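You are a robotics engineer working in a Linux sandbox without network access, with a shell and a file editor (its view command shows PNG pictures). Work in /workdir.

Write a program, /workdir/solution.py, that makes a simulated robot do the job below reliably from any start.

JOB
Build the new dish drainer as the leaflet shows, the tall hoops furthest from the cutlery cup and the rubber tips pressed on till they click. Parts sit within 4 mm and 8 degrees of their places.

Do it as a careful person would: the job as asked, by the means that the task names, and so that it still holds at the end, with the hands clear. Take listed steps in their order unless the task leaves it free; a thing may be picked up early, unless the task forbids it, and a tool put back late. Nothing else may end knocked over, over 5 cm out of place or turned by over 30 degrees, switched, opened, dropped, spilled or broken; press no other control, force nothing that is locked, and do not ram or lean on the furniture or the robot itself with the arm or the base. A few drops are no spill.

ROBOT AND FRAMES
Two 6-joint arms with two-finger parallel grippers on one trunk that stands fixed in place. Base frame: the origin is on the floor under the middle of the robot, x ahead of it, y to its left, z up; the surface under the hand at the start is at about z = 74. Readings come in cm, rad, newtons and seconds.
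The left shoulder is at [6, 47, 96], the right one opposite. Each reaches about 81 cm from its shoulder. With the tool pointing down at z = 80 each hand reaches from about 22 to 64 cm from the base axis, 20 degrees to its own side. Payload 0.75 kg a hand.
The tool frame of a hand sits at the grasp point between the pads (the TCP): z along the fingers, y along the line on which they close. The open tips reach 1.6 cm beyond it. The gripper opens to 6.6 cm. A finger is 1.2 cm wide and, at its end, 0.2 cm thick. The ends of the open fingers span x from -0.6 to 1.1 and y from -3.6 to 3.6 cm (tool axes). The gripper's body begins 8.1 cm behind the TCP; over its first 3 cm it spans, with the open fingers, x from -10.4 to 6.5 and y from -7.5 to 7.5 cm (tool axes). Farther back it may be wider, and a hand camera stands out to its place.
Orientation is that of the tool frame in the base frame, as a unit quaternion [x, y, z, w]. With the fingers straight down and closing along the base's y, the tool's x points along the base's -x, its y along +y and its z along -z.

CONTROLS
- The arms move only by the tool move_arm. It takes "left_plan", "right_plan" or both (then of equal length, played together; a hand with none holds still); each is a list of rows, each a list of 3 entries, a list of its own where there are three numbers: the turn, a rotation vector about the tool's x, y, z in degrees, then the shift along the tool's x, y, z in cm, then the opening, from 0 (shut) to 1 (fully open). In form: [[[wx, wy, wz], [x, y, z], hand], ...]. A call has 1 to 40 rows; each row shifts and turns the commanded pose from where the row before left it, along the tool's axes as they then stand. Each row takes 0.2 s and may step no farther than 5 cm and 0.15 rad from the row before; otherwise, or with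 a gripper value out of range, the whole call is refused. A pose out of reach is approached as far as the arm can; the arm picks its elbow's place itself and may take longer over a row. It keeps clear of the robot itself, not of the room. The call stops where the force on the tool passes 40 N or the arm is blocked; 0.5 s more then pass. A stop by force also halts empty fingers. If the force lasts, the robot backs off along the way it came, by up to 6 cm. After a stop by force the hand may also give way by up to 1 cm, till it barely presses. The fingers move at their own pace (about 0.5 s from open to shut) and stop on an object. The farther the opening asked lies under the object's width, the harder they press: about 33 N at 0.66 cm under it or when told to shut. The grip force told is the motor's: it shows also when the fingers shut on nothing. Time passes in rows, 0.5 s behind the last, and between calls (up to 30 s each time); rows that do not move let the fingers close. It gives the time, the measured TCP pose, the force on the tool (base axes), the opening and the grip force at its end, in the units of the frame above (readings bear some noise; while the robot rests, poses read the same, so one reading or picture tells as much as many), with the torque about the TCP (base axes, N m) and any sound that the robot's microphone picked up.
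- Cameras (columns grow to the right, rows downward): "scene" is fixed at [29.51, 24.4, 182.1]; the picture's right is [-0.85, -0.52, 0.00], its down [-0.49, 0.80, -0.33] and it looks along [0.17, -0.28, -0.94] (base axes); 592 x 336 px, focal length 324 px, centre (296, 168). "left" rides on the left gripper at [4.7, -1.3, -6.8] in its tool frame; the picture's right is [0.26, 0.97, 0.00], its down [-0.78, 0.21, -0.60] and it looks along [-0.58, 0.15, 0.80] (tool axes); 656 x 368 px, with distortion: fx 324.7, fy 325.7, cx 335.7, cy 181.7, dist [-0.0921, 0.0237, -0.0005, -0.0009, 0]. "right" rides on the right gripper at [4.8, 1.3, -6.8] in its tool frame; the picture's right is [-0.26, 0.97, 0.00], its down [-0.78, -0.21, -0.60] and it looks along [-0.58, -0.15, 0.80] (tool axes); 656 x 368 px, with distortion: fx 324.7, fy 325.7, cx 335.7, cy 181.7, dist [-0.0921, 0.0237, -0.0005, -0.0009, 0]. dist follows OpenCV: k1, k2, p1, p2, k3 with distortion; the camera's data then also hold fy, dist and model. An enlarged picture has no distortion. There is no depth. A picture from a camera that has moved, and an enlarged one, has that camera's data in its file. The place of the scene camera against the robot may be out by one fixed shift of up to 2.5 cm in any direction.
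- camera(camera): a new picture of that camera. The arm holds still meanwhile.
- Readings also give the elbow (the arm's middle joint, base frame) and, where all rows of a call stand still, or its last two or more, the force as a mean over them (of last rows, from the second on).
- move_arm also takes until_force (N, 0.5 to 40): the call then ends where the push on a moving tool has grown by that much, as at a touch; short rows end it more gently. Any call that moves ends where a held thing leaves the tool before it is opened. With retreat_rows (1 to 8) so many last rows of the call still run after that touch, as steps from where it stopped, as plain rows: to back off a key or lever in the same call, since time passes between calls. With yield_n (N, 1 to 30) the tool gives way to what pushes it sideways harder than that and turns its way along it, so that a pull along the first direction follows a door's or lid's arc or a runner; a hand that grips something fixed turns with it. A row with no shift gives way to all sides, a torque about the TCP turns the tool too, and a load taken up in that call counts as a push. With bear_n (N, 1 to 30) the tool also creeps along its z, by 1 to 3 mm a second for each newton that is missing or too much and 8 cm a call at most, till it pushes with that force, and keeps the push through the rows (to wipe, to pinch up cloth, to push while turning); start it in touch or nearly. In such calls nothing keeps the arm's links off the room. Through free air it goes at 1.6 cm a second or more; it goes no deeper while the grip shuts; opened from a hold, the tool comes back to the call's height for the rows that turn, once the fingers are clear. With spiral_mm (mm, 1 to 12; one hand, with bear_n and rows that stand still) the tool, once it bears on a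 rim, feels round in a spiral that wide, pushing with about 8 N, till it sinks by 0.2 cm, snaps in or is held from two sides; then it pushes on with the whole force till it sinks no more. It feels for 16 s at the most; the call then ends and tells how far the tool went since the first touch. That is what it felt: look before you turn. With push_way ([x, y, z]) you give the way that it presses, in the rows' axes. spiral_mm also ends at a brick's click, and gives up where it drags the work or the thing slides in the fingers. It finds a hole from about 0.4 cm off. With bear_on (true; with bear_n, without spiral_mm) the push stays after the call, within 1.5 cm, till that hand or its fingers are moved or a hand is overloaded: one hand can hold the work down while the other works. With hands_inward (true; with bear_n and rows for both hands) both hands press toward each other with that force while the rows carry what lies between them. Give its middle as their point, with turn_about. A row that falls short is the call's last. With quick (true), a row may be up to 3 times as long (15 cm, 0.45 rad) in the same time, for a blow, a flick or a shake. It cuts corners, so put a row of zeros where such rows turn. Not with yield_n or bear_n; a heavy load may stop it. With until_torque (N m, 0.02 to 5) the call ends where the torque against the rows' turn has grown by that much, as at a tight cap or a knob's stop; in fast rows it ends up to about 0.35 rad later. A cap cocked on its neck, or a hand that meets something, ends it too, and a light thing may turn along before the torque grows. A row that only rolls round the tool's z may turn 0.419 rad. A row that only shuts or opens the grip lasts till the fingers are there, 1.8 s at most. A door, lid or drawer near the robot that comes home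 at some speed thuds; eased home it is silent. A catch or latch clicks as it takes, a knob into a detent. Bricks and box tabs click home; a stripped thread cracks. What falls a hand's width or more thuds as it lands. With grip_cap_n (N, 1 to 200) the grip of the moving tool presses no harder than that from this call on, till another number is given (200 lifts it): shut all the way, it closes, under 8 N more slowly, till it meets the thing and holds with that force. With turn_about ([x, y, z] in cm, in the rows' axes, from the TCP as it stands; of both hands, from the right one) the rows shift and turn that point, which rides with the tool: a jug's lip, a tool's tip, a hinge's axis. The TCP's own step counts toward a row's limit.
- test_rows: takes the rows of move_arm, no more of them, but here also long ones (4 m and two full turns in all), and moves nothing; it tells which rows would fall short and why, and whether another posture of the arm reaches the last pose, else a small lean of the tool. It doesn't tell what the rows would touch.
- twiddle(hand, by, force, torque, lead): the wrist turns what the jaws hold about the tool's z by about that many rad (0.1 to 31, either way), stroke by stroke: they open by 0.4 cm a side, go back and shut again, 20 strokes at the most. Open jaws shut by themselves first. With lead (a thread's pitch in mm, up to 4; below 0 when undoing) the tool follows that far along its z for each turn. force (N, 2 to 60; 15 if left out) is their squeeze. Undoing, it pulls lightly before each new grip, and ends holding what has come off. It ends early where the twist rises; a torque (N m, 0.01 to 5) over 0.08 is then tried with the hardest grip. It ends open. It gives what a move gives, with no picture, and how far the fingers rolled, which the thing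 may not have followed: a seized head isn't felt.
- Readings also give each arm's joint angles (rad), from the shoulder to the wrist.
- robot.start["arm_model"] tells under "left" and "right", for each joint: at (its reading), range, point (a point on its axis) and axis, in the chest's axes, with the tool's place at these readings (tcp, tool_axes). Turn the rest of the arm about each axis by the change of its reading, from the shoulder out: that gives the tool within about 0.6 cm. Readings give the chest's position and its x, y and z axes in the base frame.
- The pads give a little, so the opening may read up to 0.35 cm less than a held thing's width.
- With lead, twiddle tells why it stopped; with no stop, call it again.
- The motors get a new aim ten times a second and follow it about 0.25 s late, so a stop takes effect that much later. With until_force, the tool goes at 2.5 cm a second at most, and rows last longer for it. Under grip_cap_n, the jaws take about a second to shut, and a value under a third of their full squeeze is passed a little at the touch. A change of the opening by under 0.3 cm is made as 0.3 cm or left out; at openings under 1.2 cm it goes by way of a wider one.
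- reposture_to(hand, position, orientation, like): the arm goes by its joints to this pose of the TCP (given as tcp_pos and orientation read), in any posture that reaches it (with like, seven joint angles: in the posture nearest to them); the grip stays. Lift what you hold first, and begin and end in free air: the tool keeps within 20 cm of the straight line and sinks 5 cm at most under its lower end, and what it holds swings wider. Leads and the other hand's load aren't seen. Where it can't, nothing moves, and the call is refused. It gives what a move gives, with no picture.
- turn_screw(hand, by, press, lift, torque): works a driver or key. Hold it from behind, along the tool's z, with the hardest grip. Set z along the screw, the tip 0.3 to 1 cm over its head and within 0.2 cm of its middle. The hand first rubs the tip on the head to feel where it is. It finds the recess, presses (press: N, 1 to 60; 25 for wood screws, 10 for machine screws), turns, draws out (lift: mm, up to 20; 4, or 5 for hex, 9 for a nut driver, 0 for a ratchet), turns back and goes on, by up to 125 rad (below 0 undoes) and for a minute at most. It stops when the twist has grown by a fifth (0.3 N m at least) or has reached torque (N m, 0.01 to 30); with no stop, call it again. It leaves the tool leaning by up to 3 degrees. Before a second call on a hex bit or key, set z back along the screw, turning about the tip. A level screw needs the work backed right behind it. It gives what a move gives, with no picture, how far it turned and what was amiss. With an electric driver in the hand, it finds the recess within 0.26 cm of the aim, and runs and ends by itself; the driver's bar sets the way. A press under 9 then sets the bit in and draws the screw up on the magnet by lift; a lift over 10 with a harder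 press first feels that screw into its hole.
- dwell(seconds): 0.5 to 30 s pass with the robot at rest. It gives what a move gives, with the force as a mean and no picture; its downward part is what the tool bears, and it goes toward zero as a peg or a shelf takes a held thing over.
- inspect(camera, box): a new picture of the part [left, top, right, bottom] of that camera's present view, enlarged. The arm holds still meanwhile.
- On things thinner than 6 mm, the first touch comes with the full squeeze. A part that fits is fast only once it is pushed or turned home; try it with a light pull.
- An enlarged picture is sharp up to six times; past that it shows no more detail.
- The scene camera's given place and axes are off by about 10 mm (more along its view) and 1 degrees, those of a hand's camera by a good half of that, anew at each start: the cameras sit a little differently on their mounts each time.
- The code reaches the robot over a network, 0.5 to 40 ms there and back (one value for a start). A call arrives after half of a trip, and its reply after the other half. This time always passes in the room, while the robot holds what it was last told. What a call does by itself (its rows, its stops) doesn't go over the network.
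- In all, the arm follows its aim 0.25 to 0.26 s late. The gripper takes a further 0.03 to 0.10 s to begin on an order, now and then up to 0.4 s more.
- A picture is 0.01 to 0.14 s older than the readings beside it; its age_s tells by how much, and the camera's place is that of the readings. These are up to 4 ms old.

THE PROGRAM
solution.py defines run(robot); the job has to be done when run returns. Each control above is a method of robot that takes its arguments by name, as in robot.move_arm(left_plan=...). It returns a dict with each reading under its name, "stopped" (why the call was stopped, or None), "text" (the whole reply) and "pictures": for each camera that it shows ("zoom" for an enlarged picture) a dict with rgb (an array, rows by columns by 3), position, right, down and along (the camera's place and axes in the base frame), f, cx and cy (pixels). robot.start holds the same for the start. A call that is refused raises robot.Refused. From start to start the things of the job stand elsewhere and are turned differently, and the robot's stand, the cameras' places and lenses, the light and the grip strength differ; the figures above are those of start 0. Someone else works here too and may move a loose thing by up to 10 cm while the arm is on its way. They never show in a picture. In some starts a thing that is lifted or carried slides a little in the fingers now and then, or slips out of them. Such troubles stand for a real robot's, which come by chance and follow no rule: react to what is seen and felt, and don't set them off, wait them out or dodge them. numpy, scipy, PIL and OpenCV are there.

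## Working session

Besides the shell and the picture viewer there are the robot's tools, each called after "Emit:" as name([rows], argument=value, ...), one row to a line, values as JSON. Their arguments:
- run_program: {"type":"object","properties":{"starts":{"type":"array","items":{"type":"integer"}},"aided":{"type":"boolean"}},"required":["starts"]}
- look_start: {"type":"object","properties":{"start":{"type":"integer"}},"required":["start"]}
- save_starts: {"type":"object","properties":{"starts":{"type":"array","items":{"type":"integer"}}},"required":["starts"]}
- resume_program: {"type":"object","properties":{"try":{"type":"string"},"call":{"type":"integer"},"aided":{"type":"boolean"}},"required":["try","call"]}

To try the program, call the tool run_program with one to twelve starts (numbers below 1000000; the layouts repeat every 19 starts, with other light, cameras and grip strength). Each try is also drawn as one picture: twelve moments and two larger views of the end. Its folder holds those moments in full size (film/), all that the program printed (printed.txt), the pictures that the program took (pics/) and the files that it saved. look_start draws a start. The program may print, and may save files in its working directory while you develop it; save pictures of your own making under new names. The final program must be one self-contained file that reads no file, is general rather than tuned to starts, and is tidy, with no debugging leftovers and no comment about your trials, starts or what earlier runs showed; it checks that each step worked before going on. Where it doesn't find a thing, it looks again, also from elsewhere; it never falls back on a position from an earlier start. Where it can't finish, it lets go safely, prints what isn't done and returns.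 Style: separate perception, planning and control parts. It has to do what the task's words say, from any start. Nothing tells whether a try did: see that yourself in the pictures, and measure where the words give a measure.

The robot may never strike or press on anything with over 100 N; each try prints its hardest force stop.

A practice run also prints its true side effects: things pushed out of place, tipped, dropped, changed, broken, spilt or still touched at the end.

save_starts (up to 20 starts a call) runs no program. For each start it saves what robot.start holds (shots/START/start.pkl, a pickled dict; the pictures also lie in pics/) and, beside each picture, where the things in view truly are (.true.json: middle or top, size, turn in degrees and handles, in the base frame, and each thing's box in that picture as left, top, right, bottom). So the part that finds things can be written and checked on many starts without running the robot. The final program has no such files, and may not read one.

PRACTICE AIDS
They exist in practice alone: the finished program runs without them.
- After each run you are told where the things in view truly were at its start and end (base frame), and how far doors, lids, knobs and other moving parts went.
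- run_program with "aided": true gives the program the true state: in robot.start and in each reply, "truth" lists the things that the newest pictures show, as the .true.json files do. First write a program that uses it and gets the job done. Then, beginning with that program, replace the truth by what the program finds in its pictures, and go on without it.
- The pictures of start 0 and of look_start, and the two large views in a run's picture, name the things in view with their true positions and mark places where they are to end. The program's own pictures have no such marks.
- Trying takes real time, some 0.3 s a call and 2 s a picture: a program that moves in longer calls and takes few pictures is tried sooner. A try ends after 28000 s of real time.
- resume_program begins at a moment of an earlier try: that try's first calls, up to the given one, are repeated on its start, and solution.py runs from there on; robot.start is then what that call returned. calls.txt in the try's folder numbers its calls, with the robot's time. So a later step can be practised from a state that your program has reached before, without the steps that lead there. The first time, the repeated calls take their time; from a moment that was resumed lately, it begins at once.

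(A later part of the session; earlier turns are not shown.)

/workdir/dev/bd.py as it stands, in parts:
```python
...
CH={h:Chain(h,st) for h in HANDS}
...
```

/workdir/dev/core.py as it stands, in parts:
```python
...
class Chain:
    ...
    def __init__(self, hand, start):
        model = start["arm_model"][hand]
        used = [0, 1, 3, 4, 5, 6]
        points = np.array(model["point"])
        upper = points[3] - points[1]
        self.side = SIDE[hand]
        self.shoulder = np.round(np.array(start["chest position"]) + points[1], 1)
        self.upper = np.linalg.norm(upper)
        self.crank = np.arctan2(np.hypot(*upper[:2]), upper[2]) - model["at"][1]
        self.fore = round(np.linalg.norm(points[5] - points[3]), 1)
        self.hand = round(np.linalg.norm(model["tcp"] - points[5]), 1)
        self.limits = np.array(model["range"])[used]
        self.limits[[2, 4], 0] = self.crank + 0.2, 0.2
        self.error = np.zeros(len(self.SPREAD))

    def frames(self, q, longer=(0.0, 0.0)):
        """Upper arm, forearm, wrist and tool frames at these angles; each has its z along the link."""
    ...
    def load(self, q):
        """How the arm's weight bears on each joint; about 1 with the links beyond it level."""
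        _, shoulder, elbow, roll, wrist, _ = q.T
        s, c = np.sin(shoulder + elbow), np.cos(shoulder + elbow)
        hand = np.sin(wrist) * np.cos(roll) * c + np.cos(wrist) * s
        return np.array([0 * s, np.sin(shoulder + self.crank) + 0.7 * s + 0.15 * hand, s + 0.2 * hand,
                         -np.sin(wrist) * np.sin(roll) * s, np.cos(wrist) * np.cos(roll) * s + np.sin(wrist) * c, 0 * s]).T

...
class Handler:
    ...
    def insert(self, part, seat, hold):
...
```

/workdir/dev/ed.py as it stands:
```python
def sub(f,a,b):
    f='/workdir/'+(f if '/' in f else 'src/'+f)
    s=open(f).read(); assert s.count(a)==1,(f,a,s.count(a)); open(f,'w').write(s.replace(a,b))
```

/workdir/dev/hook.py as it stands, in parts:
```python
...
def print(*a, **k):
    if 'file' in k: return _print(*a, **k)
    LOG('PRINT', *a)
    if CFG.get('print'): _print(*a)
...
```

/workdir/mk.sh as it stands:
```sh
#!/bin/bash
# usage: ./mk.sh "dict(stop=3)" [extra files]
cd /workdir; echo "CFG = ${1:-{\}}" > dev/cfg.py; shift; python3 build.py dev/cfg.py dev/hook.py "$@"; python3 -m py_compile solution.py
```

Emit:
run_program(starts=[127,139,121,122,133,129,132,137])

```text
start 127: the program ran to its end; ended at 203 s after 100 calls; force stops 0; side effects: none; picture: runs/047_start127/film.png
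truly, at the start (base frame, cm): drainer deck middle [48.4, 1.8, 75.5], turned -89.0 degrees; tall plate hoop middle [52.3, 44.5, 79.3], turned -89.0 degrees; tall plate hoop middle [37.1, 35.6, 79.3], turned -89.0 degrees; tall plate hoop middle [52.5, 35.9, 79.3], turned -89.0 degrees; tall plate hoop middle [37.0, 44.2, 79.3], turned -89.0 degrees; low saucer hoop middle [52.4, 40.2, 77.6], turned -89.0 degrees; low saucer hoop middle [37.2, 31.3, 77.6], turned -89.0 degrees; low saucer hoop middle [52.6, 31.6, 77.6], turned -89.0 degrees; low saucer hoop middle [37.0, 39.9, 77.6], turned -89.0 degrees; beech drainer handle middle [52.7, 27.3, 77.4], turned -89.0 degrees; beech drainer handle middle [37.3, 27.0, 77.4], turned -89.0 degrees; beech glass post middle [57.0, -23.8, 80.4], turned -94.0 degrees; beech glass post middle [56.6, -29.3, 80.4], turned -94.0 degrees; beech glass post middle [56.3, -34.8, 80.4], turned -94.0 degrees; black cutlery cup middle [44.6, -25.0, 78.4], turned -94.0 degrees; teal cutlery divider middle [49.3, -37.3, 79.3], turned -94.0 degrees
truly, at the end (base frame, cm): drainer deck middle [48.4, 1.8, 75.5], turned -89.0 degrees; tall plate hoop middle [52.3, 44.5, 79.3], turned -89.0 degrees; tall plate hoop middle [37.1, 35.6, 79.3], turned -89.0 degrees; tall plate hoop middle [52.5, 35.9, 79.3], turned -89.0 degrees; tall plate hoop middle [37.0, 44.2, 79.3], turned -89.0 degrees; low saucer hoop middle [52.4, 40.2, 77.6], turned -89.0 degrees; low saucer hoop middle [37.2, 31.3, 77.6], turned -89.0 degrees; low saucer hoop middle [52.6, 31.6, 77.6], turned -89.0 degrees; low saucer hoop middle [37.0, 39.9, 77.6], turned -89.0 degrees; beech drainer handle middle [52.7, 27.3, 77.4], turned -89.0 degrees; beech drainer handle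 middle [37.3, 27.0, 77.4], turned -89.0 degrees; beech glass post middle [57.0, -23.8, 80.4], turned -94.0 degrees; beech glass post middle [56.6, -29.3, 80.4], turned -94.0 degrees; beech glass post middle [56.3, -34.8, 80.4], turned -94.0 degrees; black cutlery cup middle [44.6, -25.0, 78.4], turned -94.0 degrees; teal cutlery divider middle [49.3, -37.3, 79.3], turned -94.0 degrees

  File "solution.py", line 2392, in survey
    if part not in known and (part.kind is TIP and hint is not None or part.body.turned and fallen(part.pose)):
                                                                       ^^^^^^^^^^^^^^^^
AttributeError: 'Body' object has no attribute 'turned'

start 139: the program ran to its end; ended at 231 s after 106 calls; force stops 0; side effects: none; picture: runs/047_start139/film.png
truly, at the start (base frame, cm): drainer deck middle [53.8, 0.2, 75.5], turned -87.0 degrees; tall plate hoop middle [56.3, 43.1, 79.3], turned -84.0 degrees; tall plate hoop middle [41.9, 32.9, 79.3], turned -84.0 degrees; tall plate hoop middle [57.2, 34.5, 79.3], turned -84.0 degrees; tall plate hoop middle [41.0, 41.5, 79.3], turned -84.0 degrees; low saucer hoop middle [56.7, 38.8, 77.6], turned -84.0 degrees; low saucer hoop middle [42.3, 28.6, 77.6], turned -84.0 degrees; low saucer hoop middle [57.6, 30.3, 77.6], turned -84.0 degrees; low saucer hoop middle [41.4, 37.2, 77.6], turned -84.0 degrees; beech drainer handle middle [58.1, 26.0, 77.4], turned -84.0 degrees; beech drainer handle middle [42.8, 24.4, 77.4], turned -84.0 degrees; beech glass post middle [62.1, -23.8, 80.4], turned -90.0 degrees; beech glass post middle [62.1, -29.3, 80.4], turned -90.0 degrees; beech glass post middle [62.1, -34.8, 80.4], turned -90.0 degrees; black cutlery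 cup middle [49.8, -25.8, 78.4], turned -90.0 degrees; teal cutlery divider middle [55.3, -37.8, 79.3], turned -90.0 degrees
truly, at the end (base frame, cm): drainer deck middle [53.8, 0.2, 75.5], turned -87.0 degrees; tall plate hoop middle [56.3, 43.1, 79.3], turned -84.0 degrees; tall plate hoop middle [41.9, 32.9, 79.3], turned -84.0 degrees; tall plate hoop middle [57.2, 34.5, 79.3], turned -84.0 degrees; tall plate hoop middle [41.0, 41.5, 79.3], turned -84.0 degrees; low saucer hoop middle [56.7, 38.8, 77.6], turned -84.0 degrees; low saucer hoop middle [42.3, 28.6, 77.6], turned -84.0 degrees; low saucer hoop middle [57.6, 30.3, 77.6], turned -84.0 degrees; low saucer hoop middle [41.4, 37.2, 77.6], turned -84.0 degrees; beech drainer handle middle [58.1, 26.0, 77.4], turned -84.0 degrees; beech drainer handle middle [42.8, 24.4, 77.4], turned -84.0 degrees; beech glass post middle [62.1, -23.8, 80.4], turned -90.0 degrees; beech glass post middle [62.1, -29.3, 80.4], turned -90.0 degrees; beech glass post middle [62.1, -34.8, 80.4], turned -90.0 degrees; black cutlery cup middle [49.8, -25.8, 78.4], turned -90.0 degrees; teal cutlery divider middle [55.3, -37.8, 79.3], turned -90.0 degrees

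  File "solution.py", line 2392, in survey
    if part not in known and (part.kind is TIP and hint is not None or part.body.turned and fallen(part.pose)):
                                                                       ^^^^^^^^^^^^^^^^
AttributeError: 'Body' object has no attribute 'turned'

start 121: the program ran to its end; ended at 438 s after 194 calls; force stops 0; side effects: none; picture: runs/047_start121/film.png
truly, at the start (base frame, cm): drainer deck middle [52.5, 5.1, 75.5], turned -91.0 degrees; tall plate hoop middle [55.8, 50.2, 79.3], turned -88.0 degrees; tall plate hoop middle [40.8, 41.0, 79.3], turned -88.0 degrees; tall plate hoop middle [56.2, 41.6, 79.3], turned -88.0 degrees; tall plate hoop middle [40.5, 49.6, 79.3], turned -88.0 degrees; low saucer hoop middle [56.0, 45.9, 77.6], turned -88.0 degrees; low saucer hoop middle [41.0, 36.7, 77.6], turned -88.0 degrees; low saucer hoop middle [56.4, 37.3, 77.6], turned -88.0 degrees; low saucer hoop middle [40.6, 45.3, 77.6], turned -88.0 degrees; beech drainer handle middle [56.5, 33.0, 77.4], turned -88.0 degrees; beech drainer handle middle [41.1, 32.4, 77.4], turned -88.0 degrees; beech glass post middle [62.7, -19.0, 80.4], turned -92.0 degrees; beech glass post middle [62.5, -24.5, 80.4], turned -92.0 degrees; beech glass post middle [62.4, -29.9, 80.4], turned -92.0 degrees; black cutlery cup middle [50.3, -20.6, 78.4], turned -92.0 degrees; teal cutlery divider middle [55.5, -32.8, 79.3], turned -92.0 degrees
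truly, at the end (base frame, cm): drainer deck middle [52.5, 5.1, 75.5], turned -91.0 degrees; tall plate hoop middle [55.8, 50.2, 79.3], turned -88.0 degrees; tall plate hoop middle [40.8, 41.0, 79.3], turned -88.0 degrees; tall plate hoop middle [56.2, 41.6, 79.3], turned -88.0 degrees; tall plate hoop middle [40.5, 49.6, 79.3], turned -88.0 degrees; low saucer hoop middle [56.0, 45.9, 77.6], turned -88.0 degrees; low saucer hoop middle [41.0, 36.7, 77.6], turned -88.0 degrees; low saucer hoop middle [56.4, 37.3, 77.6], turned -88.0 degrees; low saucer hoop middle [40.6, 45.3, 77.6], turned -88.0 degrees; beech drainer handle middle [56.5, 33.0, 77.4], turned -88.0 degrees; beech drainer handle middle [41.1, 32.4, 77.4], turned -88.0 degrees; beech glass post middle [62.7, -19.0, 80.4], turned -92.0 degrees; beech glass post middle [62.5, -24.5, 80.4], turned -92.0 degrees; beech glass post middle [62.4, -29.9, 80.4], turned -92.0 degrees; black cutlery cup middle [50.3, -20.6, 78.4], turned -92.0 degrees; teal cutlery divider middle [55.5, -32.8, 79.3], turned -92.0 degrees

  File "solution.py", line 2392, in survey
    if part not in known and (part.kind is TIP and hint is not None or part.body.turned and fallen(part.pose)):
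                                                                       ^^^^^^^^^^^^^^^^
AttributeError: 'Body' object has no attribute 'turned'

start 122: the program ran to its end; ended at 241 s after 107 calls; force stops 0; side effects: none; picture: runs/047_start122/film.png
truly, at the start (base frame, cm): drainer deck middle [48.2, -3.5, 75.5], turned -91.0 degrees; tall plate hoop middle [51.3, 37.8, 79.3], turned -90.0 degrees; tall plate hoop middle [35.9, 29.3, 79.3], turned -90.0 degrees; tall plate hoop middle [51.3, 29.2, 79.3], turned -90.0 degrees; tall plate hoop middle [35.9, 37.9, 79.3], turned -90.0 degrees; low saucer hoop middle [51.3, 33.5, 77.6], turned -90.0 degrees; low saucer hoop middle [35.9, 25.0, 77.6], turned -90.0 degrees; low saucer hoop middle [51.3, 24.9, 77.6], turned -90.0 degrees; low saucer hoop middle [35.9, 33.6, 77.6], turned -90.0 degrees; beech drainer handle middle [51.3, 20.6, 77.4], turned -90.0 degrees; beech drainer handle middle [35.9, 20.7, 77.4], turned -90.0 degrees; beech glass post middle [57.8, -27.4, 80.4], turned -86.0 degrees; beech glass post middle [58.2, -32.9, 80.4], turned -86.0 degrees; beech glass post middle [58.6, -38.4, 80.4], turned -86.0 degrees; black cutlery cup middle [45.7, -30.4, 78.4], turned -86.0 degrees; teal cutlery divider middle [52.1, -41.9, 79.3], turned -86.0 degrees
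truly, at the end (base frame, cm): drainer deck middle [48.2, -3.5, 75.5], turned -91.0 degrees; tall plate hoop middle [51.3, 37.8, 79.3], turned -90.0 degrees; tall plate hoop middle [35.9, 29.3, 79.3], turned -90.0 degrees; tall plate hoop middle [51.3, 29.2, 79.3], turned -90.0 degrees; tall plate hoop middle [35.9, 37.9, 79.3], turned -90.0 degrees; low saucer hoop middle [51.3, 33.5, 77.6], turned -90.0 degrees; low saucer hoop middle [35.9, 25.0, 77.6], turned -90.0 degrees; low saucer hoop middle [51.3, 24.9, 77.6], turned -90.0 degrees; low saucer hoop middle [35.9, 33.6, 77.6], turned -90.0 degrees; beech drainer handle middle [51.3, 20.6, 77.4], turned -90.0 degrees; beech drainer handle middle [35.9, 20.7, 77.4], turned -90.0 degrees; beech glass post middle [57.8, -27.4, 80.4], turned -86.0 degrees; beech glass post middle [58.2, -32.9, 80.4], turned -86.0 degrees; beech glass post middle [58.6, -38.4, 80.4], turned -86.0 degrees; black cutlery cup middle [45.7, -30.4, 78.4], turned -86.0 degrees; teal cutlery divider middle [52.1, -41.9, 79.3], turned -86.0 degrees

  File "solution.py", line 2392, in survey
    if part not in known and (part.kind is TIP and hint is not None or part.body.turned and fallen(part.pose)):
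                                                                       ^^^^^^^^^^^^^^^^
AttributeError: 'Body' object has no attribute 'turned'

start 133: the program ran to its end; ended at 228 s after 105 calls; force stops 0; side effects: none; picture: runs/047_start133/film.png
truly, at the start (base frame, cm): drainer deck middle [48.1, -9.8, 75.5], turned -86.0 degrees; tall plate hoop middle [53.4, 32.8, 79.3], turned -93.0 degrees; tall plate hoop middle [37.7, 24.9, 79.3], turned -93.0 degrees; tall plate hoop middle [53.0, 24.2, 79.3], turned -93.0 degrees; tall plate hoop middle [38.0, 33.5, 79.3], turned -93.0 degrees; low saucer hoop middle [53.2, 28.5, 77.6], turned -93.0 degrees; low saucer hoop middle [37.5, 20.6, 77.6], turned -93.0 degrees; low saucer hoop middle [52.9, 19.9, 77.6], turned -93.0 degrees; low saucer hoop middle [37.9, 29.2, 77.6], turned -93.0 degrees; beech drainer handle middle [52.7, 15.6, 77.4], turned -93.0 degrees; beech drainer handle middle [37.3, 16.3, 77.4], turned -93.0 degrees; beech glass post middle [57.1, -33.8, 80.4], turned -90.0 degrees; beech glass post middle [57.1, -39.3, 80.4], turned -90.0 degrees; beech glass post middle [57.1, -44.8, 80.4], turned -90.0 degrees; black cutlery cup middle [44.8, -35.8, 78.4], turned -90.0 degrees; teal cutlery divider middle [50.3, -47.8, 79.3], turned -90.0 degrees
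truly, at the end (base frame, cm): drainer deck middle [48.1, -9.8, 75.5], turned -86.0 degrees; tall plate hoop middle [53.4, 32.8, 79.3], turned -93.0 degrees; tall plate hoop middle [37.7, 24.9, 79.3], turned -93.0 degrees; tall plate hoop middle [53.0, 24.2, 79.3], turned -93.0 degrees; tall plate hoop middle [38.0, 33.5, 79.3], turned -93.0 degrees; low saucer hoop middle [53.2, 28.5, 77.6], turned -93.0 degrees; low saucer hoop middle [37.5, 20.6, 77.6], turned -93.0 degrees; low saucer hoop middle [52.9, 19.9, 77.6], turned -93.0 degrees; low saucer hoop middle [37.9, 29.2, 77.6], turned -93.0 degrees; beech drainer handle middle [52.7, 15.6, 77.4], turned -93.0 degrees; beech drainer handle middle [37.3, 16.3, 77.4], turned -93.0 degrees; beech glass post middle [57.1, -33.8, 80.4], turned -90.0 degrees; beech glass post middle [57.1, -39.3, 80.4], turned -90.0 degrees; beech glass post middle [57.1, -44.8, 80.4], turned -90.0 degrees; black cutlery cup middle [44.8, -35.8, 78.4], turned -90.0 degrees; teal cutlery divider middle [50.3, -47.8, 79.3], turned -90.0 degrees

  File "solution.py", line 2392, in survey
    if part not in known and (part.kind is TIP and hint is not None or part.body.turned and fallen(part.pose)):
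                                                                       ^^^^^^^^^^^^^^^^
AttributeError: 'Body' object has no attribute 'turned'

start 129: the program ran to its end; ended at 229 s after 102 calls; force stops 0; side effects: none; picture: runs/047_start129/film.png
truly, at the start (base frame, cm): drainer deck middle [56.6, 1.1, 75.5], turned -91.0 degrees; tall plate hoop middle [61.2, 42.0, 79.3], turned -88.0 degrees; tall plate hoop middle [46.2, 32.8, 79.3], turned -88.0 degrees; tall plate hoop middle [61.6, 33.4, 79.3], turned -88.0 degrees; tall plate hoop middle [45.8, 41.4, 79.3], turned -88.0 degrees; low saucer hoop middle [61.4, 37.7, 77.6], turned -88.0 degrees; low saucer hoop middle [46.3, 28.5, 77.6], turned -88.0 degrees; low saucer hoop middle [61.7, 29.1, 77.6], turned -88.0 degrees; low saucer hoop middle [46.0, 37.1, 77.6], turned -88.0 degrees; beech drainer handle middle [61.9, 24.8, 77.4], turned -88.0 degrees; beech drainer handle middle [46.5, 24.2, 77.4], turned -88.0 degrees; beech glass post middle [69.0, -25.2, 80.4], turned -96.0 degrees; beech glass post middle [68.4, -30.7, 80.4], turned -96.0 degrees; beech glass post middle [67.9, -36.2, 80.4], turned -96.0 degrees; black cutlery cup middle [56.6, -25.9, 78.4], turned -96.0 degrees; teal cutlery divider middle [60.8, -38.4, 79.3], turned -96.0 degrees
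truly, at the end (base frame, cm): drainer deck middle [56.6, 1.1, 75.5], turned -91.0 degrees; tall plate hoop middle [61.2, 42.0, 79.3], turned -88.0 degrees; tall plate hoop middle [46.2, 32.8, 79.3], turned -88.0 degrees; tall plate hoop middle [61.6, 33.4, 79.3], turned -88.0 degrees; tall plate hoop middle [45.8, 41.4, 79.3], turned -88.0 degrees; low saucer hoop middle [61.4, 37.7, 77.6], turned -88.0 degrees; low saucer hoop middle [46.3, 28.5, 77.6], turned -88.0 degrees; low saucer hoop middle [61.7, 29.1, 77.6], turned -88.0 degrees; low saucer hoop middle [46.0, 37.1, 77.6], turned -88.0 degrees; beech drainer handle middle [61.9, 24.8, 77.4], turned -88.0 degrees; beech drainer handle middle [46.5, 24.2, 77.4], turned -88.0 degrees; beech glass post middle [69.0, -25.2, 80.4], turned -96.0 degrees; beech glass post middle [68.4, -30.7, 80.4], turned -96.0 degrees; beech glass post middle [67.9, -36.2, 80.4], turned -96.0 degrees; black cutlery cup middle [56.6, -25.9, 78.4], turned -96.0 degrees; teal cutlery divider middle [60.8, -38.4, 79.3], turned -96.0 degrees

  File "solution.py", line 2392, in survey
    if part not in known and (part.kind is TIP and hint is not None or part.body.turned and fallen(part.pose)):
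                                                                       ^^^^^^^^^^^^^^^^
AttributeError: 'Body' object has no attribute 'turned'

start 132: the program ran to its end; ended at 255 s after 116 calls; force stops 0; side effects: none; picture: runs/047_start132/film.png
truly, at the start (base frame, cm): drainer deck middle [42.6, 0.8, 75.5], turned -84.0 degrees; tall plate hoop middle [49.0, 41.8, 79.3], turned -91.0 degrees; tall plate hoop middle [33.4, 33.6, 79.3], turned -91.0 degrees; tall plate hoop middle [48.8, 33.2, 79.3], turned -91.0 degrees; tall plate hoop middle [33.6, 42.2, 79.3], turned -91.0 degrees; low saucer hoop middle [48.9, 37.5, 77.6], turned -91.0 degrees; low saucer hoop middle [33.4, 29.3, 77.6], turned -91.0 degrees; low saucer hoop middle [48.7, 28.9, 77.6], turned -91.0 degrees; low saucer hoop middle [33.5, 37.9, 77.6], turned -91.0 degrees; beech drainer handle middle [48.7, 24.6, 77.4], turned -91.0 degrees; beech drainer handle middle [33.3, 25.0, 77.4], turned -91.0 degrees; beech glass post middle [52.1, -23.8, 80.4], turned -90.0 degrees; beech glass post middle [52.1, -29.3, 80.4], turned -90.0 degrees; beech glass post middle [52.1, -34.8, 80.4], turned -90.0 degrees; black cutlery cup middle [39.8, -25.8, 78.4], turned -90.0 degrees; teal cutlery divider middle [45.3, -37.8, 79.3], turned -90.0 degrees
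truly, at the end (base frame, cm): drainer deck middle [42.6, 0.8, 75.5], turned -84.0 degrees; tall plate hoop middle [49.0, 41.8, 79.3], turned -91.0 degrees; tall plate hoop middle [33.4, 33.6, 79.3], turned -91.0 degrees; tall plate hoop middle [48.8, 33.2, 79.3], turned -91.0 degrees; tall plate hoop middle [33.6, 42.2, 79.3], turned -91.0 degrees; low saucer hoop middle [48.9, 37.5, 77.6], turned -91.0 degrees; low saucer hoop middle [33.4, 29.3, 77.6], turned -91.0 degrees; low saucer hoop middle [48.7, 28.9, 77.6], turned -91.0 degrees; low saucer hoop middle [33.5, 37.9, 77.6], turned -91.0 degrees; beech drainer handle middle [48.7, 24.6, 77.4], turned -91.0 degrees; beech drainer handle middle [33.3, 25.0, 77.4], turned -91.0 degrees; beech glass post middle [52.1, -23.8, 80.4], turned -90.0 degrees; beech glass post middle [52.1, -29.3, 80.4], turned -90.0 degrees; beech glass post middle [52.1, -34.8, 80.4], turned -90.0 degrees; black cutlery cup middle [39.8, -25.8, 78.4], turned -90.0 degrees; teal cutlery divider middle [45.3, -37.8, 79.3], turned -90.0 degrees

  File "solution.py", line 2392, in survey
    if part not in known and (part.kind is TIP and hint is not None or part.body.turned and fallen(part.pose)):
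                                                                       ^^^^^^^^^^^^^^^^
AttributeError: 'Body' object has no attribute 'turned'

start 137: the program ran to its end; ended at 248 s after 106 calls; force stops 0; side effects: none; picture: runs/047_start137/film.png
truly, at the start (base frame, cm): drainer deck middle [47.7, 0.1, 75.5], turned -93.0 degrees; tall plate hoop middle [51.8, 44.8, 79.3], turned -92.0 degrees; tall plate hoop middle [36.2, 36.6, 79.3], turned -92.0 degrees; tall plate hoop middle [51.5, 36.2, 79.3], turned -92.0 degrees; tall plate hoop middle [36.4, 45.2, 79.3], turned -92.0 degrees; low saucer hoop middle [51.7, 40.5, 77.6], turned -92.0 degrees; low saucer hoop middle [36.0, 32.3, 77.6], turned -92.0 degrees; low saucer hoop middle [51.4, 31.9, 77.6], turned -92.0 degrees; low saucer hoop middle [36.3, 40.9, 77.6], turned -92.0 degrees; beech drainer handle middle [51.3, 27.6, 77.4], turned -92.0 degrees; beech drainer handle middle [35.9, 28.0, 77.4], turned -92.0 degrees; beech glass post middle [57.1, -23.8, 80.4], turned -90.0 degrees; beech glass post middle [57.1, -29.3, 80.4], turned -90.0 degrees; beech glass post middle [57.1, -34.8, 80.4], turned -90.0 degrees; black cutlery cup middle [44.8, -25.8, 78.4], turned -90.0 degrees; teal cutlery divider middle [50.3, -37.8, 79.3], turned -90.0 degrees
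truly, at the end (base frame, cm): drainer deck middle [47.7, 0.1, 75.5], turned -93.0 degrees; tall plate hoop middle [51.8, 44.8, 79.3], turned -92.0 degrees; tall plate hoop middle [36.2, 36.6, 79.3], turned -92.0 degrees; tall plate hoop middle [51.5, 36.2, 79.3], turned -92.0 degrees; tall plate hoop middle [36.4, 45.2, 79.3], turned -92.0 degrees; low saucer hoop middle [51.7, 40.5, 77.6], turned -92.0 degrees; low saucer hoop middle [36.0, 32.3, 77.6], turned -92.0 degrees; low saucer hoop middle [51.4, 31.9, 77.6], turned -92.0 degrees; low saucer hoop middle [36.3, 40.9, 77.6], turned -92.0 degrees; beech drainer handle middle [51.3, 27.6, 77.4], turned -92.0 degrees; beech drainer handle middle [35.9, 28.0, 77.4], turned -92.0 degrees; beech glass post middle [57.1, -23.8, 80.4], turned -90.0 degrees; beech glass post middle [57.1, -29.3, 80.4], turned -90.0 degrees; beech glass post middle [57.1, -34.8, 80.4], turned -90.0 degrees; black cutlery cup middle [44.8, -25.8, 78.4], turned -90.0 degrees; teal cutlery divider middle [50.3, -37.8, 79.3], turned -90.0 degrees

  File "solution.py", line 2392, in survey
    if part not in known and (part.kind is TIP and hint is not None or part.body.turned and fallen(part.pose)):
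                                                                       ^^^^^^^^^^^^^^^^
AttributeError: 'Body' object has no attribute 'turned'
```

```bash
cd /workdir; sed -i 's/part.body.turned and fallen(part.pose)/part.kind is POST and fallen(part.pose)/' src/90_job.py; grep -H "FOLLOW\|!!\|PRINT" runs/047*/log.txt | cut -c10-330; grep -v "park" runs/047_start121/log.txt | cut -c1-160 | head -30
```

```text
start132/log.txt:  86  187   !! move_arm None left hand out of reach, approached as far as the arm can: row 8 (row 8: the arm would meet the robot's body; short by 0.4 cm and 0.035 rad) 
start132/log.txt:  86  187   FOLLOW FAILED left from [-1.42 -1.24  2.49  0.85  1.9   1.53] aim [-1.43 -1.24  2.49  0.86  1.9   1.54] path [[-1.06, -1.4, 2.21, 0.81, 1.87, 0.96], [1.3, 0.4, 1.43, -0.88, 1.79, -1.65]] 2 at [-1.12 -1.37  2.25  0.83  1.88  1.03]
start132/log.txt:  86  187  PRINT Looking again, as the left arm fell short.
start132/log.txt:  88  190    !! move_arm None left hand out of reach, approached as far as the arm can: row 3 (row 3: joint 5 at its end (1 is at the shoulder); short by 2.4 cm and 0.052 rad) 
start132/log.txt:  88  190    FOLLOW FAILED left from [-1.12 -1.38  2.25  0.83  1.88  1.03] aim [-1.12 -1.37  2.24  0.84  1.88  1.03] path [[-0.52, -1.0, 1.92, 0.69, 1.64, 1.44], [0.71, 0.49, 1.31, 0.42, 1.01, 2.11]] 3 at [-1.13 -1.09  2.    0.96  1.96  1.1 ]
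start132/log.txt:  88  190  PRINT Looking again, as the left arm fell short.
   4    6  > calibrate 
 170  390  > survey 
 182  413   find handle 2 of 2 [40.81 32.62 74.35 h-177 l0.8] [56.18 33.40 74.40 h3 l0.6] 
 182  413   find tall hoop 4 of 4 [55.38 50.61 74.30 h-177 l0.4] [39.96 49.84 74.29 h3 l0.1] [40.38 41.20 74.28 h-177 l0.2] [55.76 42.01 74.28 h3 l0.2] 
 182  413   find low hoop 4 of 4 [55.51 46.33 74.28 h3 l0.5] [40.59 36.92 74.26 h-177 l0.4] [40.09 45.54 74.26 h3 l0.7] [55.96 37.71 74.30 h-177 l0.6] 
 194  438   find cup 1 of 1 [50.30 -20.40 74.23 h179 l0.7] 
 194  438   find sponge dish 1 of 1 [46.55 -32.42 74.17 h-1 l0.7] 
 194  438   find divider 1 of 1 [55.61 -32.57 74.27 h-92 l0.4] 
 194  438   find post 3 of 3 [62.46 -29.70 74.33 h44 l0.4] [62.56 -24.19 74.33 h148 l0.4] [62.70 -18.66 74.32 h-134 l0.7] 
 194  438   find tip 3 of 3 [38.59 -29.23 74.27 h54 l0.4] [38.69 -23.75 74.31 h-21 l0.2] [38.85 -18.23 74.30 h-177 l0.3] 
 194  438   Traceback (most recent call last):
  File "solution.py", line 2779, in run
    elif 'script' in CFG: CFG['script'](Job(robot))
                          ~~~~~~~~~~~~~^^^^^^^^^^^^
  File "solution.py", line 2811, in _script
                                                          ~~~~~~~~~~~^^^^^^^^^^^^^^^^^^^^^^^^^^^^^^^^^^^^^^^^^^^^^^^^^^^^^^^^^^^^^^
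  File "solution.py", line 2478, in attempt
    return action()
  File "solution.py", line 2811, in <lambda>
                                                                              ~~~~~~~~~~^^^^^^^^^^^^^^^^^^^^^^^^^^^^^^^^^^^^^^^^^^
  File "solution.py", line 2626, in g
    try: r = f(self, *a, **k)
             ~^^^^^^^^^^^^^^^
  File "solution.py", line 2392, in survey
    if part not in known and (part.kind is TIP and hint is not None or part.body.turned and fallen(part.pose)):
                                                                       ^^^^^^^^^^^^^^^^
AttributeError: 'Body' object has no attribute 'turned'

 194  438   END real 259 cpu 53 mb 384
```

```bash
cd /workdir; cat > /tmp/h.py <<'EOF'
import sys; sys.path.insert(0,'/workdir/dev')
from bd import *
print(CH['left'].limits.T, CH['left'].crank)
M=[]
for f in glob.glob('/workdir/runs/04[24]*/moves.pkl'): M+=pickle.load(open(f,'rb'))
Q=np.array([m[4] for m in M]); print(len(Q))
for p in (0,.1,.5,1,5,95,99,99.9,100): print(p,np.percentile(Q,p,axis=0))
print(Q[np.argsort(Q[:,1])[:12]])
for q in ([-1.42,-1.24,2.49,0.85,1.9,1.53],[-1.12,-1.37,2.25,0.83,1.88,1.03]):
    print([f[:3,3] for f in CH['left'].frames(np.array(q))])
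EOF
python3 /tmp/h.py
```

```text
[[-3.05 -1.82  0.4  -3.05  0.2  -3.05]
 [ 3.05  1.22  3.11  3.05  2.2   3.05]] 0.19609791782706598
12580
0 [-0.63 -1.03  0.37 -2.24  0.21 -2.97]
0.1 [-0.3  -0.76  0.41 -2.14  0.28 -2.95]
0.5 [-0.17 -0.36  0.48 -2.    0.32 -2.85]
1 [-0.11 -0.36  0.52 -1.87  0.36 -2.78]
5 [ 0.09 -0.35  0.66 -1.22  0.49 -2.57]
95 [1.18 1.04 2.09 1.06 1.63 2.45]
99 [1.32 1.12 2.4  1.65 1.73 2.77]
99.9 [1.38 1.17 2.61 2.15 1.92 2.94]
100 [1.42 1.19 2.76 2.2  2.07 2.97]
[[ 0.31 -1.03  2.36 -0.21  1.39 -1.25]
 [-0.49 -1.    2.41  0.57  1.61 -0.26]
 [ 0.03 -1.    2.3  -0.07  1.29 -2.12]
 [-0.37 -0.97  2.37  0.26  1.21 -2.31]
 [-0.1  -0.94  2.31  0.31  1.44 -1.07]
 [-0.58 -0.93  2.44  0.54  1.39 -0.78]
 [-0.63 -0.93  2.42  0.55  1.43 -0.81]
 [-0.51 -0.89  2.37  0.48  1.14 -2.93]
 [-0.15 -0.88  2.38  0.22  1.09 -2.33]
 [-0.11 -0.87  2.48  0.43  1.06 -0.17]
 [-0.17 -0.81  2.41  0.4   1.21 -1.47]
 [ 0.28 -0.79  2.24 -0.49  1.16 -1.84]]
[array([ 6., 47., 96.]), array([  2.03,  20.87, 111.38]), array([  6.31,  49.01, 120.84]), array([ 20.03,  44.7 , 106.95])]
[array([ 6., 47., 96.]), array([ -6.29,  21.61, 107.82]), array([  3.79,  42.43, 126.94]), array([ 17.97,  39.45, 113.15])]
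```

```bash
cd /workdir; cat > /tmp/e.py <<'EOF'
import sys; sys.path.insert(0,'/workdir/dev')
from ed import sub
sub('30_kinematics.py','''        self.limits[[2, 4], 0] = self.crank + 0.2, 0.2
''','''        # The elbow is kept from swinging back to the trunk, and elbow and wrist from being stretched.
        self.limits[[0, 1, 2, 4], 0] = -0.9, -0.85, self.crank + 0.2, 0.2
''')
EOF
python3 /tmp/e.py; ./mk.sh "dict(keepsearch=1,keep=.45,hint=1,decktests=0,cases={127:([6,7],[6,7]),139:([10,11,12],[10,11,12]),121:([10,11,12],[10,11,12]),122:([10,11,12],[10,11,12]),133:([10,11,12,13,14,15],[13,14,15]),129:([10,11,12,13,14,15],[10,13,14,15]),132:([10,11,12,13,14,15],[11,13,14,15]),137:([10,11,12,13,14,15],[12,13,14,15])})" dev/s_drop.py; python3 -m pyflakes dev/core.py 2>&1 | head; cat dev/rob.py | head -50
```

```text
python3.13: No module named pyflakes
"""offline plans with random arm errors and the drawing policy"""
from sim import *
def play2(n,seed):
    job=layout(n); w=job.world; r=np.random.default_rng(seed); out=[]
    for a in w.arms.values():
        a.chain.error[:6]=r.normal(size=6)*np.radians([1.2,.3,.3,3,1.8,3]); a.chain.error[6:9]=r.normal(size=3)*.25
        a.q=a.chain.reach(pose(axes(-Z,Y),[30,-40*SIDE[a.hand],108]))
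    S=pose(None,[*r.normal(size=2)*.6,0]); w.deck=w.leaflet=S@w.deck
    for p in w.parts: p.pose=S@p.pose
    home={a:a.q for a in w.arms.values()}
    for seat in job.seats:
        txt=''
        for k in range(9):
            part,plan=job.choose(seat)
            if (seat.kind is DISH or not plan.way) and (d:=job.overreach(seat)):
                try: hold_on_deck(w,w.arms['right'])
                except Trouble: txt+='!'
                d-=.3; w.deck=shifted(w.deck@LEDGE_PLACE,-d*w.deck[:3,1])@pose(rot_z(-.03*d))@inverse(LEDGE_PLACE); txt+='D'; continue
            if not plan.way or (part.holder and plan.way=='insert'):
                txt+='' if plan.way else 'FAIL'
                part.pass_to(None,seat=seat); part.pose=w.seat_pose(seat); seat.part=part; break
            if not part.holder: txt+='%.0f'%plan.cost; h=plan.first; part.pose=h.frame
            elif plan.way=='rest':
                txt+='r'; part.pass_to(None); part.pose=plan.second.frame; continue
            else: h=plan.second; txt+='p'; part.pose=h.frame
            part.pass_to(None); h.arm.q=h.arm.chain.reach(h.frame@h.grasp.frame); part.pass_to(h.arm,h.grasp)
        else: txt+='LOOP'; break
        for a in home: a.q=home[a]
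        out.append(txt)
    return out
for a in sys.argv[2:]:
    for seed in eval(sys.argv[1]):
        t=time.time(); o=play2(int(a),seed*100+int(a)); print(a,seed,*o,'%.0fs'%(time.time()-t),flush=True)
```

Emit:
run_program(starts=[127,139,122,133,129,132,137])

```text
start 127: the program ran to its end; ended at 675 s after 345 calls; force stops 0; side effects: none; picture: runs/048_start127/film.png
truly, at the start (base frame, cm): drainer deck middle [48.4, 1.8, 75.5], turned -89.0 degrees; tall plate hoop middle [52.3, 44.5, 79.3], turned -89.0 degrees; tall plate hoop middle [37.1, 35.6, 79.3], turned -89.0 degrees; tall plate hoop middle [52.5, 35.9, 79.3], turned -89.0 degrees; tall plate hoop middle [37.0, 44.2, 79.3], turned -89.0 degrees; low saucer hoop middle [52.4, 40.2, 77.6], turned -89.0 degrees; low saucer hoop middle [37.2, 31.3, 77.6], turned -89.0 degrees; low saucer hoop middle [52.6, 31.6, 77.6], turned -89.0 degrees; low saucer hoop middle [37.0, 39.9, 77.6], turned -89.0 degrees; beech drainer handle middle [52.7, 27.3, 77.4], turned -89.0 degrees; beech drainer handle middle [37.3, 27.0, 77.4], turned -89.0 degrees; beech glass post middle [57.0, -23.8, 80.4], turned -94.0 degrees; beech glass post middle [56.6, -29.3, 80.4], turned -94.0 degrees; beech glass post middle [56.3, -34.8, 80.4], turned -94.0 degrees; black cutlery cup middle [44.6, -25.0, 78.4], turned -94.0 degrees; teal cutlery divider middle [49.3, -37.3, 79.3], turned -94.0 degrees
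truly, at the end (base frame, cm): drainer deck middle [48.4, 1.8, 75.5], turned -89.0 degrees; tall plate hoop middle [52.3, 44.5, 79.3], turned -89.0 degrees; tall plate hoop middle [37.1, 35.6, 79.3], turned -89.0 degrees; tall plate hoop middle [52.5, 35.9, 79.3], turned -89.0 degrees; tall plate hoop middle [36.9, 44.2, 79.3], turned -89.0 degrees; low saucer hoop middle [52.4, 40.2, 77.6], turned -89.0 degrees; low saucer hoop middle [61.9, 27.7, 75.3], turned 7.0 degrees; low saucer hoop middle [44.3, 3.9, 78.6], turned -89.0 degrees; low saucer hoop middle [44.4, 1.3, 78.6], turned 91.0 degrees; beech drainer handle middle [52.7, 27.5, 77.4], turned -89.0 degrees; beech drainer handle middle [37.3, 27.0, 77.4], turned -89.0 degrees; beech glass post middle [57.0, -23.8, 80.4], turned -94.0 degrees; beech glass post middle [56.6, -29.3, 80.4], turned -94.0 degrees; beech glass post middle [56.3, -34.8, 80.4], turned -94.0 degrees; black cutlery cup middle [45.5, -29.7, 78.4], turned -91.0 degrees; teal cutlery divider middle [49.3, -37.3, 79.3], turned -94.0 degrees

start 139: the program ran to its end; ended at 1063 s after 473 calls; force stops 0; side effects: none; picture: runs/048_start139/film.png
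truly, at the start (base frame, cm): drainer deck middle [53.8, 0.2, 75.5], turned -87.0 degrees; tall plate hoop middle [56.3, 43.1, 79.3], turned -84.0 degrees; tall plate hoop middle [41.9, 32.9, 79.3], turned -84.0 degrees; tall plate hoop middle [57.2, 34.5, 79.3], turned -84.0 degrees; tall plate hoop middle [41.0, 41.5, 79.3], turned -84.0 degrees; low saucer hoop middle [56.7, 38.8, 77.6], turned -84.0 degrees; low saucer hoop middle [42.3, 28.6, 77.6], turned -84.0 degrees; low saucer hoop middle [57.6, 30.3, 77.6], turned -84.0 degrees; low saucer hoop middle [41.4, 37.2, 77.6], turned -84.0 degrees; beech drainer handle middle [58.1, 26.0, 77.4], turned -84.0 degrees; beech drainer handle middle [42.8, 24.4, 77.4], turned -84.0 degrees; beech glass post middle [62.1, -23.8, 80.4], turned -90.0 degrees; beech glass post middle [62.1, -29.3, 80.4], turned -90.0 degrees; beech glass post middle [62.1, -34.8, 80.4], turned -90.0 degrees; black cutlery cup middle [49.8, -25.8, 78.4], turned -90.0 degrees; teal cutlery divider middle [55.3, -37.8, 79.3], turned -90.0 degrees
truly, at the end (base frame, cm): drainer deck middle [53.8, 0.2, 75.5], turned -87.0 degrees; tall plate hoop middle [56.3, 43.1, 79.3], turned -84.0 degrees; tall plate hoop middle [41.9, 32.9, 79.3], turned -84.0 degrees; tall plate hoop middle [57.2, 34.5, 79.3], turned -84.0 degrees; tall plate hoop middle [41.0, 41.5, 79.3], turned -84.0 degrees; low saucer hoop middle [56.7, 38.8, 77.6], turned -84.0 degrees; low saucer hoop middle [42.3, 28.6, 77.6], turned -84.0 degrees; low saucer hoop middle [57.6, 30.3, 77.6], turned -84.0 degrees; low saucer hoop middle [41.4, 37.2, 77.6], turned -84.0 degrees; beech drainer handle middle [58.1, 26.0, 77.4], turned -84.0 degrees; beech drainer handle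 middle [42.8, 24.4, 77.4], turned -84.0 degrees; beech glass post middle [61.8, 4.1, 81.4], turned 136.0 degrees; beech glass post middle [61.4, 11.6, 81.4], turned -145.0 degrees; beech glass post middle [74.1, -15.4, 74.7], turned -9.0 degrees; black cutlery cup middle [51.0, -28.6, 78.4], turned -91.0 degrees; teal cutlery divider middle [55.3, -37.8, 79.3], turned -90.0 degrees

start 122: the program ran to its end; ended at 921 s after 374 calls; force stops 0; side effects: none; picture: runs/048_start122/film.png
truly, at the start (base frame, cm): drainer deck middle [48.2, -3.5, 75.5], turned -91.0 degrees; tall plate hoop middle [51.3, 37.8, 79.3], turned -90.0 degrees; tall plate hoop middle [35.9, 29.3, 79.3], turned -90.0 degrees; tall plate hoop middle [51.3, 29.2, 79.3], turned -90.0 degrees; tall plate hoop middle [35.9, 37.9, 79.3], turned -90.0 degrees; low saucer hoop middle [51.3, 33.5, 77.6], turned -90.0 degrees; low saucer hoop middle [35.9, 25.0, 77.6], turned -90.0 degrees; low saucer hoop middle [51.3, 24.9, 77.6], turned -90.0 degrees; low saucer hoop middle [35.9, 33.6, 77.6], turned -90.0 degrees; beech drainer handle middle [51.3, 20.6, 77.4], turned -90.0 degrees; beech drainer handle middle [35.9, 20.7, 77.4], turned -90.0 degrees; beech glass post middle [57.8, -27.4, 80.4], turned -86.0 degrees; beech glass post middle [58.2, -32.9, 80.4], turned -86.0 degrees; beech glass post middle [58.6, -38.4, 80.4], turned -86.0 degrees; black cutlery cup middle [45.7, -30.4, 78.4], turned -86.0 degrees; teal cutlery divider middle [52.1, -41.9, 79.3], turned -86.0 degrees
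truly, at the end (base frame, cm): drainer deck middle [48.2, -3.5, 75.5], turned -91.0 degrees; tall plate hoop middle [51.3, 37.8, 79.3], turned -90.0 degrees; tall plate hoop middle [35.9, 29.3, 79.3], turned -90.0 degrees; tall plate hoop middle [51.3, 29.2, 79.3], turned -90.0 degrees; tall plate hoop middle [35.9, 37.9, 79.3], turned -90.0 degrees; low saucer hoop middle [51.3, 33.5, 77.6], turned -90.0 degrees; low saucer hoop middle [35.9, 25.0, 77.6], turned -90.0 degrees; low saucer hoop middle [51.3, 24.9, 77.6], turned -90.0 degrees; low saucer hoop middle [35.9, 33.6, 77.6], turned -90.0 degrees; beech drainer handle middle [51.3, 20.6, 77.4], turned -90.0 degrees; beech drainer handle middle [35.9, 20.7, 77.4], turned -90.0 degrees; beech glass post middle [66.4, -5.6, 74.7], turned -160.0 degrees; beech glass post middle [56.5, -0.2, 81.4], turned 42.0 degrees; beech glass post middle [64.9, -20.4, 74.7], turned 29.0 degrees; black cutlery cup middle [41.0, -31.4, 78.4], turned -99.0 degrees; teal cutlery divider middle [52.1, -41.9, 79.3], turned -86.0 degrees

start 133: the program ran to its end; ended at 1250 s after 674 calls; force stops 8, the hardest at 43 N; side effects: none; picture: runs/048_start133/film.png
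truly, at the start (base frame, cm): drainer deck middle [48.1, -9.8, 75.5], turned -86.0 degrees; tall plate hoop middle [53.4, 32.8, 79.3], turned -93.0 degrees; tall plate hoop middle [37.7, 24.9, 79.3], turned -93.0 degrees; tall plate hoop middle [53.0, 24.2, 79.3], turned -93.0 degrees; tall plate hoop middle [38.0, 33.5, 79.3], turned -93.0 degrees; low saucer hoop middle [53.2, 28.5, 77.6], turned -93.0 degrees; low saucer hoop middle [37.5, 20.6, 77.6], turned -93.0 degrees; low saucer hoop middle [52.9, 19.9, 77.6], turned -93.0 degrees; low saucer hoop middle [37.9, 29.2, 77.6], turned -93.0 degrees; beech drainer handle middle [52.7, 15.6, 77.4], turned -93.0 degrees; beech drainer handle middle [37.3, 16.3, 77.4], turned -93.0 degrees; beech glass post middle [57.1, -33.8, 80.4], turned -90.0 degrees; beech glass post middle [57.1, -39.3, 80.4], turned -90.0 degrees; beech glass post middle [57.1, -44.8, 80.4], turned -90.0 degrees; black cutlery cup middle [44.8, -35.8, 78.4], turned -90.0 degrees; teal cutlery divider middle [50.3, -47.8, 79.3], turned -90.0 degrees
truly, at the end (base frame, cm): drainer deck middle [48.3, -9.5, 75.5], turned -85.0 degrees; tall plate hoop middle [53.4, 32.8, 79.3], turned -93.0 degrees; tall plate hoop middle [37.7, 24.9, 79.3], turned -93.0 degrees; tall plate hoop middle [53.0, 24.2, 79.3], turned -93.0 degrees; tall plate hoop middle [38.0, 33.5, 79.3], turned -93.0 degrees; low saucer hoop middle [53.2, 28.5, 77.6], turned -93.0 degrees; low saucer hoop middle [37.5, 20.6, 77.6], turned -93.0 degrees; low saucer hoop middle [52.9, 19.9, 77.6], turned -93.0 degrees; low saucer hoop middle [37.9, 29.2, 77.6], turned -93.0 degrees; beech drainer handle middle [52.7, 15.6, 77.4], turned -93.0 degrees; beech drainer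 handle middle [37.3, 16.3, 77.4], turned -93.0 degrees; beech glass post middle [56.2, -5.3, 81.4], turned -69.0 degrees; beech glass post middle [55.6, 2.1, 81.4], turned 68.0 degrees; beech glass post middle [56.8, -12.8, 81.4], turned -68.0 degrees; black cutlery cup middle [45.1, -36.1, 78.4], turned -88.0 degrees; teal cutlery divider middle [50.3, -47.8, 79.3], turned -90.0 degrees

start 129: the program ran to its end; ended at 1223 s after 610 calls; force stops 0; side effects: none; picture: runs/048_start129/film.png
truly, at the start (base frame, cm): drainer deck middle [56.6, 1.1, 75.5], turned -91.0 degrees; tall plate hoop middle [61.2, 42.0, 79.3], turned -88.0 degrees; tall plate hoop middle [46.2, 32.8, 79.3], turned -88.0 degrees; tall plate hoop middle [61.6, 33.4, 79.3], turned -88.0 degrees; tall plate hoop middle [45.8, 41.4, 79.3], turned -88.0 degrees; low saucer hoop middle [61.4, 37.7, 77.6], turned -88.0 degrees; low saucer hoop middle [46.3, 28.5, 77.6], turned -88.0 degrees; low saucer hoop middle [61.7, 29.1, 77.6], turned -88.0 degrees; low saucer hoop middle [46.0, 37.1, 77.6], turned -88.0 degrees; beech drainer handle middle [61.9, 24.8, 77.4], turned -88.0 degrees; beech drainer handle middle [46.5, 24.2, 77.4], turned -88.0 degrees; beech glass post middle [69.0, -25.2, 80.4], turned -96.0 degrees; beech glass post middle [68.4, -30.7, 80.4], turned -96.0 degrees; beech glass post middle [67.9, -36.2, 80.4], turned -96.0 degrees; black cutlery cup middle [56.6, -25.9, 78.4], turned -96.0 degrees; teal cutlery divider middle [60.8, -38.4, 79.3], turned -96.0 degrees
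truly, at the end (base frame, cm): drainer deck middle [54.1, 0.3, 75.5], turned -93.0 degrees; tall plate hoop middle [61.2, 42.0, 79.3], turned -88.0 degrees; tall plate hoop middle [46.2, 32.8, 79.3], turned -88.0 degrees; tall plate hoop middle [61.6, 33.4, 79.3], turned -88.0 degrees; tall plate hoop middle [45.8, 41.4, 79.3], turned -88.0 degrees; low saucer hoop middle [61.4, 37.7, 77.6], turned -88.0 degrees; low saucer hoop middle [46.3, 28.5, 77.6], turned -88.0 degrees; low saucer hoop middle [61.7, 29.1, 77.6], turned -88.0 degrees; low saucer hoop middle [46.0, 37.1, 77.6], turned -88.0 degrees; beech drainer handle middle [61.9, 24.8, 77.4], turned -88.0 degrees; beech drainer handle middle [46.5, 24.2, 77.4], turned -88.0 degrees; beech glass post middle [62.5, 3.3, 81.4], turned -48.0 degrees; beech glass post middle [62.9, 10.8, 81.4], turned 34.0 degrees; beech glass post middle [74.7, -0.7, 74.7], turned 130.0 degrees; black cutlery cup middle [56.6, -25.9, 78.4], turned -96.0 degrees; teal cutlery divider middle [60.8, -38.4, 79.3], turned -96.0 degrees

start 132: the program ran to its end; ended at 868 s after 466 calls; force stops 0; side effects: none; picture: runs/048_start132/film.png
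truly, at the start (base frame, cm): drainer deck middle [42.6, 0.8, 75.5], turned -84.0 degrees; tall plate hoop middle [49.0, 41.8, 79.3], turned -91.0 degrees; tall plate hoop middle [33.4, 33.6, 79.3], turned -91.0 degrees; tall plate hoop middle [48.8, 33.2, 79.3], turned -91.0 degrees; tall plate hoop middle [33.6, 42.2, 79.3], turned -91.0 degrees; low saucer hoop middle [48.9, 37.5, 77.6], turned -91.0 degrees; low saucer hoop middle [33.4, 29.3, 77.6], turned -91.0 degrees; low saucer hoop middle [48.7, 28.9, 77.6], turned -91.0 degrees; low saucer hoop middle [33.5, 37.9, 77.6], turned -91.0 degrees; beech drainer handle middle [48.7, 24.6, 77.4], turned -91.0 degrees; beech drainer handle middle [33.3, 25.0, 77.4], turned -91.0 degrees; beech glass post middle [52.1, -23.8, 80.4], turned -90.0 degrees; beech glass post middle [52.1, -29.3, 80.4], turned -90.0 degrees; beech glass post middle [52.1, -34.8, 80.4], turned -90.0 degrees; black cutlery cup middle [39.8, -25.8, 78.4], turned -90.0 degrees; teal cutlery divider middle [45.3, -37.8, 79.3], turned -90.0 degrees
truly, at the end (base frame, cm): drainer deck middle [42.6, 0.8, 75.5], turned -84.0 degrees; tall plate hoop middle [49.0, 41.8, 79.3], turned -91.0 degrees; tall plate hoop middle [33.4, 33.6, 79.3], turned -91.0 degrees; tall plate hoop middle [48.8, 33.2, 79.3], turned -91.0 degrees; tall plate hoop middle [33.6, 42.2, 79.3], turned -91.0 degrees; low saucer hoop middle [48.9, 37.5, 77.6], turned -91.0 degrees; low saucer hoop middle [33.4, 29.3, 77.6], turned -91.0 degrees; low saucer hoop middle [48.7, 28.9, 77.6], turned -91.0 degrees; low saucer hoop middle [33.5, 37.9, 77.6], turned -91.0 degrees; beech drainer handle middle [48.7, 24.6, 77.4], turned -91.0 degrees; beech drainer handle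 middle [33.3, 25.0, 77.4], turned -91.0 degrees; beech glass post middle [51.4, -23.2, 80.4], turned -88.0 degrees; beech glass post middle [49.3, -25.0, 75.1], turned -124.0 degrees; beech glass post middle [50.4, 5.2, 81.4], turned -177.0 degrees; black cutlery cup middle [39.0, -25.3, 78.4], turned -88.0 degrees; teal cutlery divider middle [44.9, -37.3, 79.3], turned -89.0 degrees

start 137: the program ran to its end; ended at 1283 s after 686 calls; force stops 0; side effects: none; picture: runs/048_start137/film.png
truly, at the start (base frame, cm): drainer deck middle [47.7, 0.1, 75.5], turned -93.0 degrees; tall plate hoop middle [51.8, 44.8, 79.3], turned -92.0 degrees; tall plate hoop middle [36.2, 36.6, 79.3], turned -92.0 degrees; tall plate hoop middle [51.5, 36.2, 79.3], turned -92.0 degrees; tall plate hoop middle [36.4, 45.2, 79.3], turned -92.0 degrees; low saucer hoop middle [51.7, 40.5, 77.6], turned -92.0 degrees; low saucer hoop middle [36.0, 32.3, 77.6], turned -92.0 degrees; low saucer hoop middle [51.4, 31.9, 77.6], turned -92.0 degrees; low saucer hoop middle [36.3, 40.9, 77.6], turned -92.0 degrees; beech drainer handle middle [51.3, 27.6, 77.4], turned -92.0 degrees; beech drainer handle middle [35.9, 28.0, 77.4], turned -92.0 degrees; beech glass post middle [57.1, -23.8, 80.4], turned -90.0 degrees; beech glass post middle [57.1, -29.3, 80.4], turned -90.0 degrees; beech glass post middle [57.1, -34.8, 80.4], turned -90.0 degrees; black cutlery cup middle [44.8, -25.8, 78.4], turned -90.0 degrees; teal cutlery divider middle [50.3, -37.8, 79.3], turned -90.0 degrees
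truly, at the end (base frame, cm): drainer deck middle [47.8, 0.1, 75.5], turned -93.0 degrees; tall plate hoop middle [51.8, 44.8, 79.3], turned -92.0 degrees; tall plate hoop middle [36.2, 36.6, 79.3], turned -92.0 degrees; tall plate hoop middle [51.5, 36.2, 79.3], turned -92.0 degrees; tall plate hoop middle [36.4, 45.2, 79.3], turned -92.0 degrees; low saucer hoop middle [51.7, 40.5, 77.6], turned -92.0 degrees; low saucer hoop middle [36.0, 32.3, 77.6], turned -92.0 degrees; low saucer hoop middle [51.4, 31.9, 77.6], turned -92.0 degrees; low saucer hoop middle [36.3, 40.9, 77.6], turned -92.0 degrees; beech drainer handle middle [51.3, 27.6, 77.4], turned -92.0 degrees; beech drainer handle middle [35.9, 28.0, 77.4], turned -92.0 degrees; beech glass post middle [56.1, 3.2, 81.4], turned 3.0 degrees; beech glass post middle [55.8, -4.3, 81.4], turned -76.0 degrees; beech glass post middle [56.4, 10.7, 81.4], turned -104.0 degrees; black cutlery cup middle [44.8, -25.8, 78.4], turned -90.0 degrees; teal cutlery divider middle [50.3, -37.8, 79.3], turned -90.0 degrees
```

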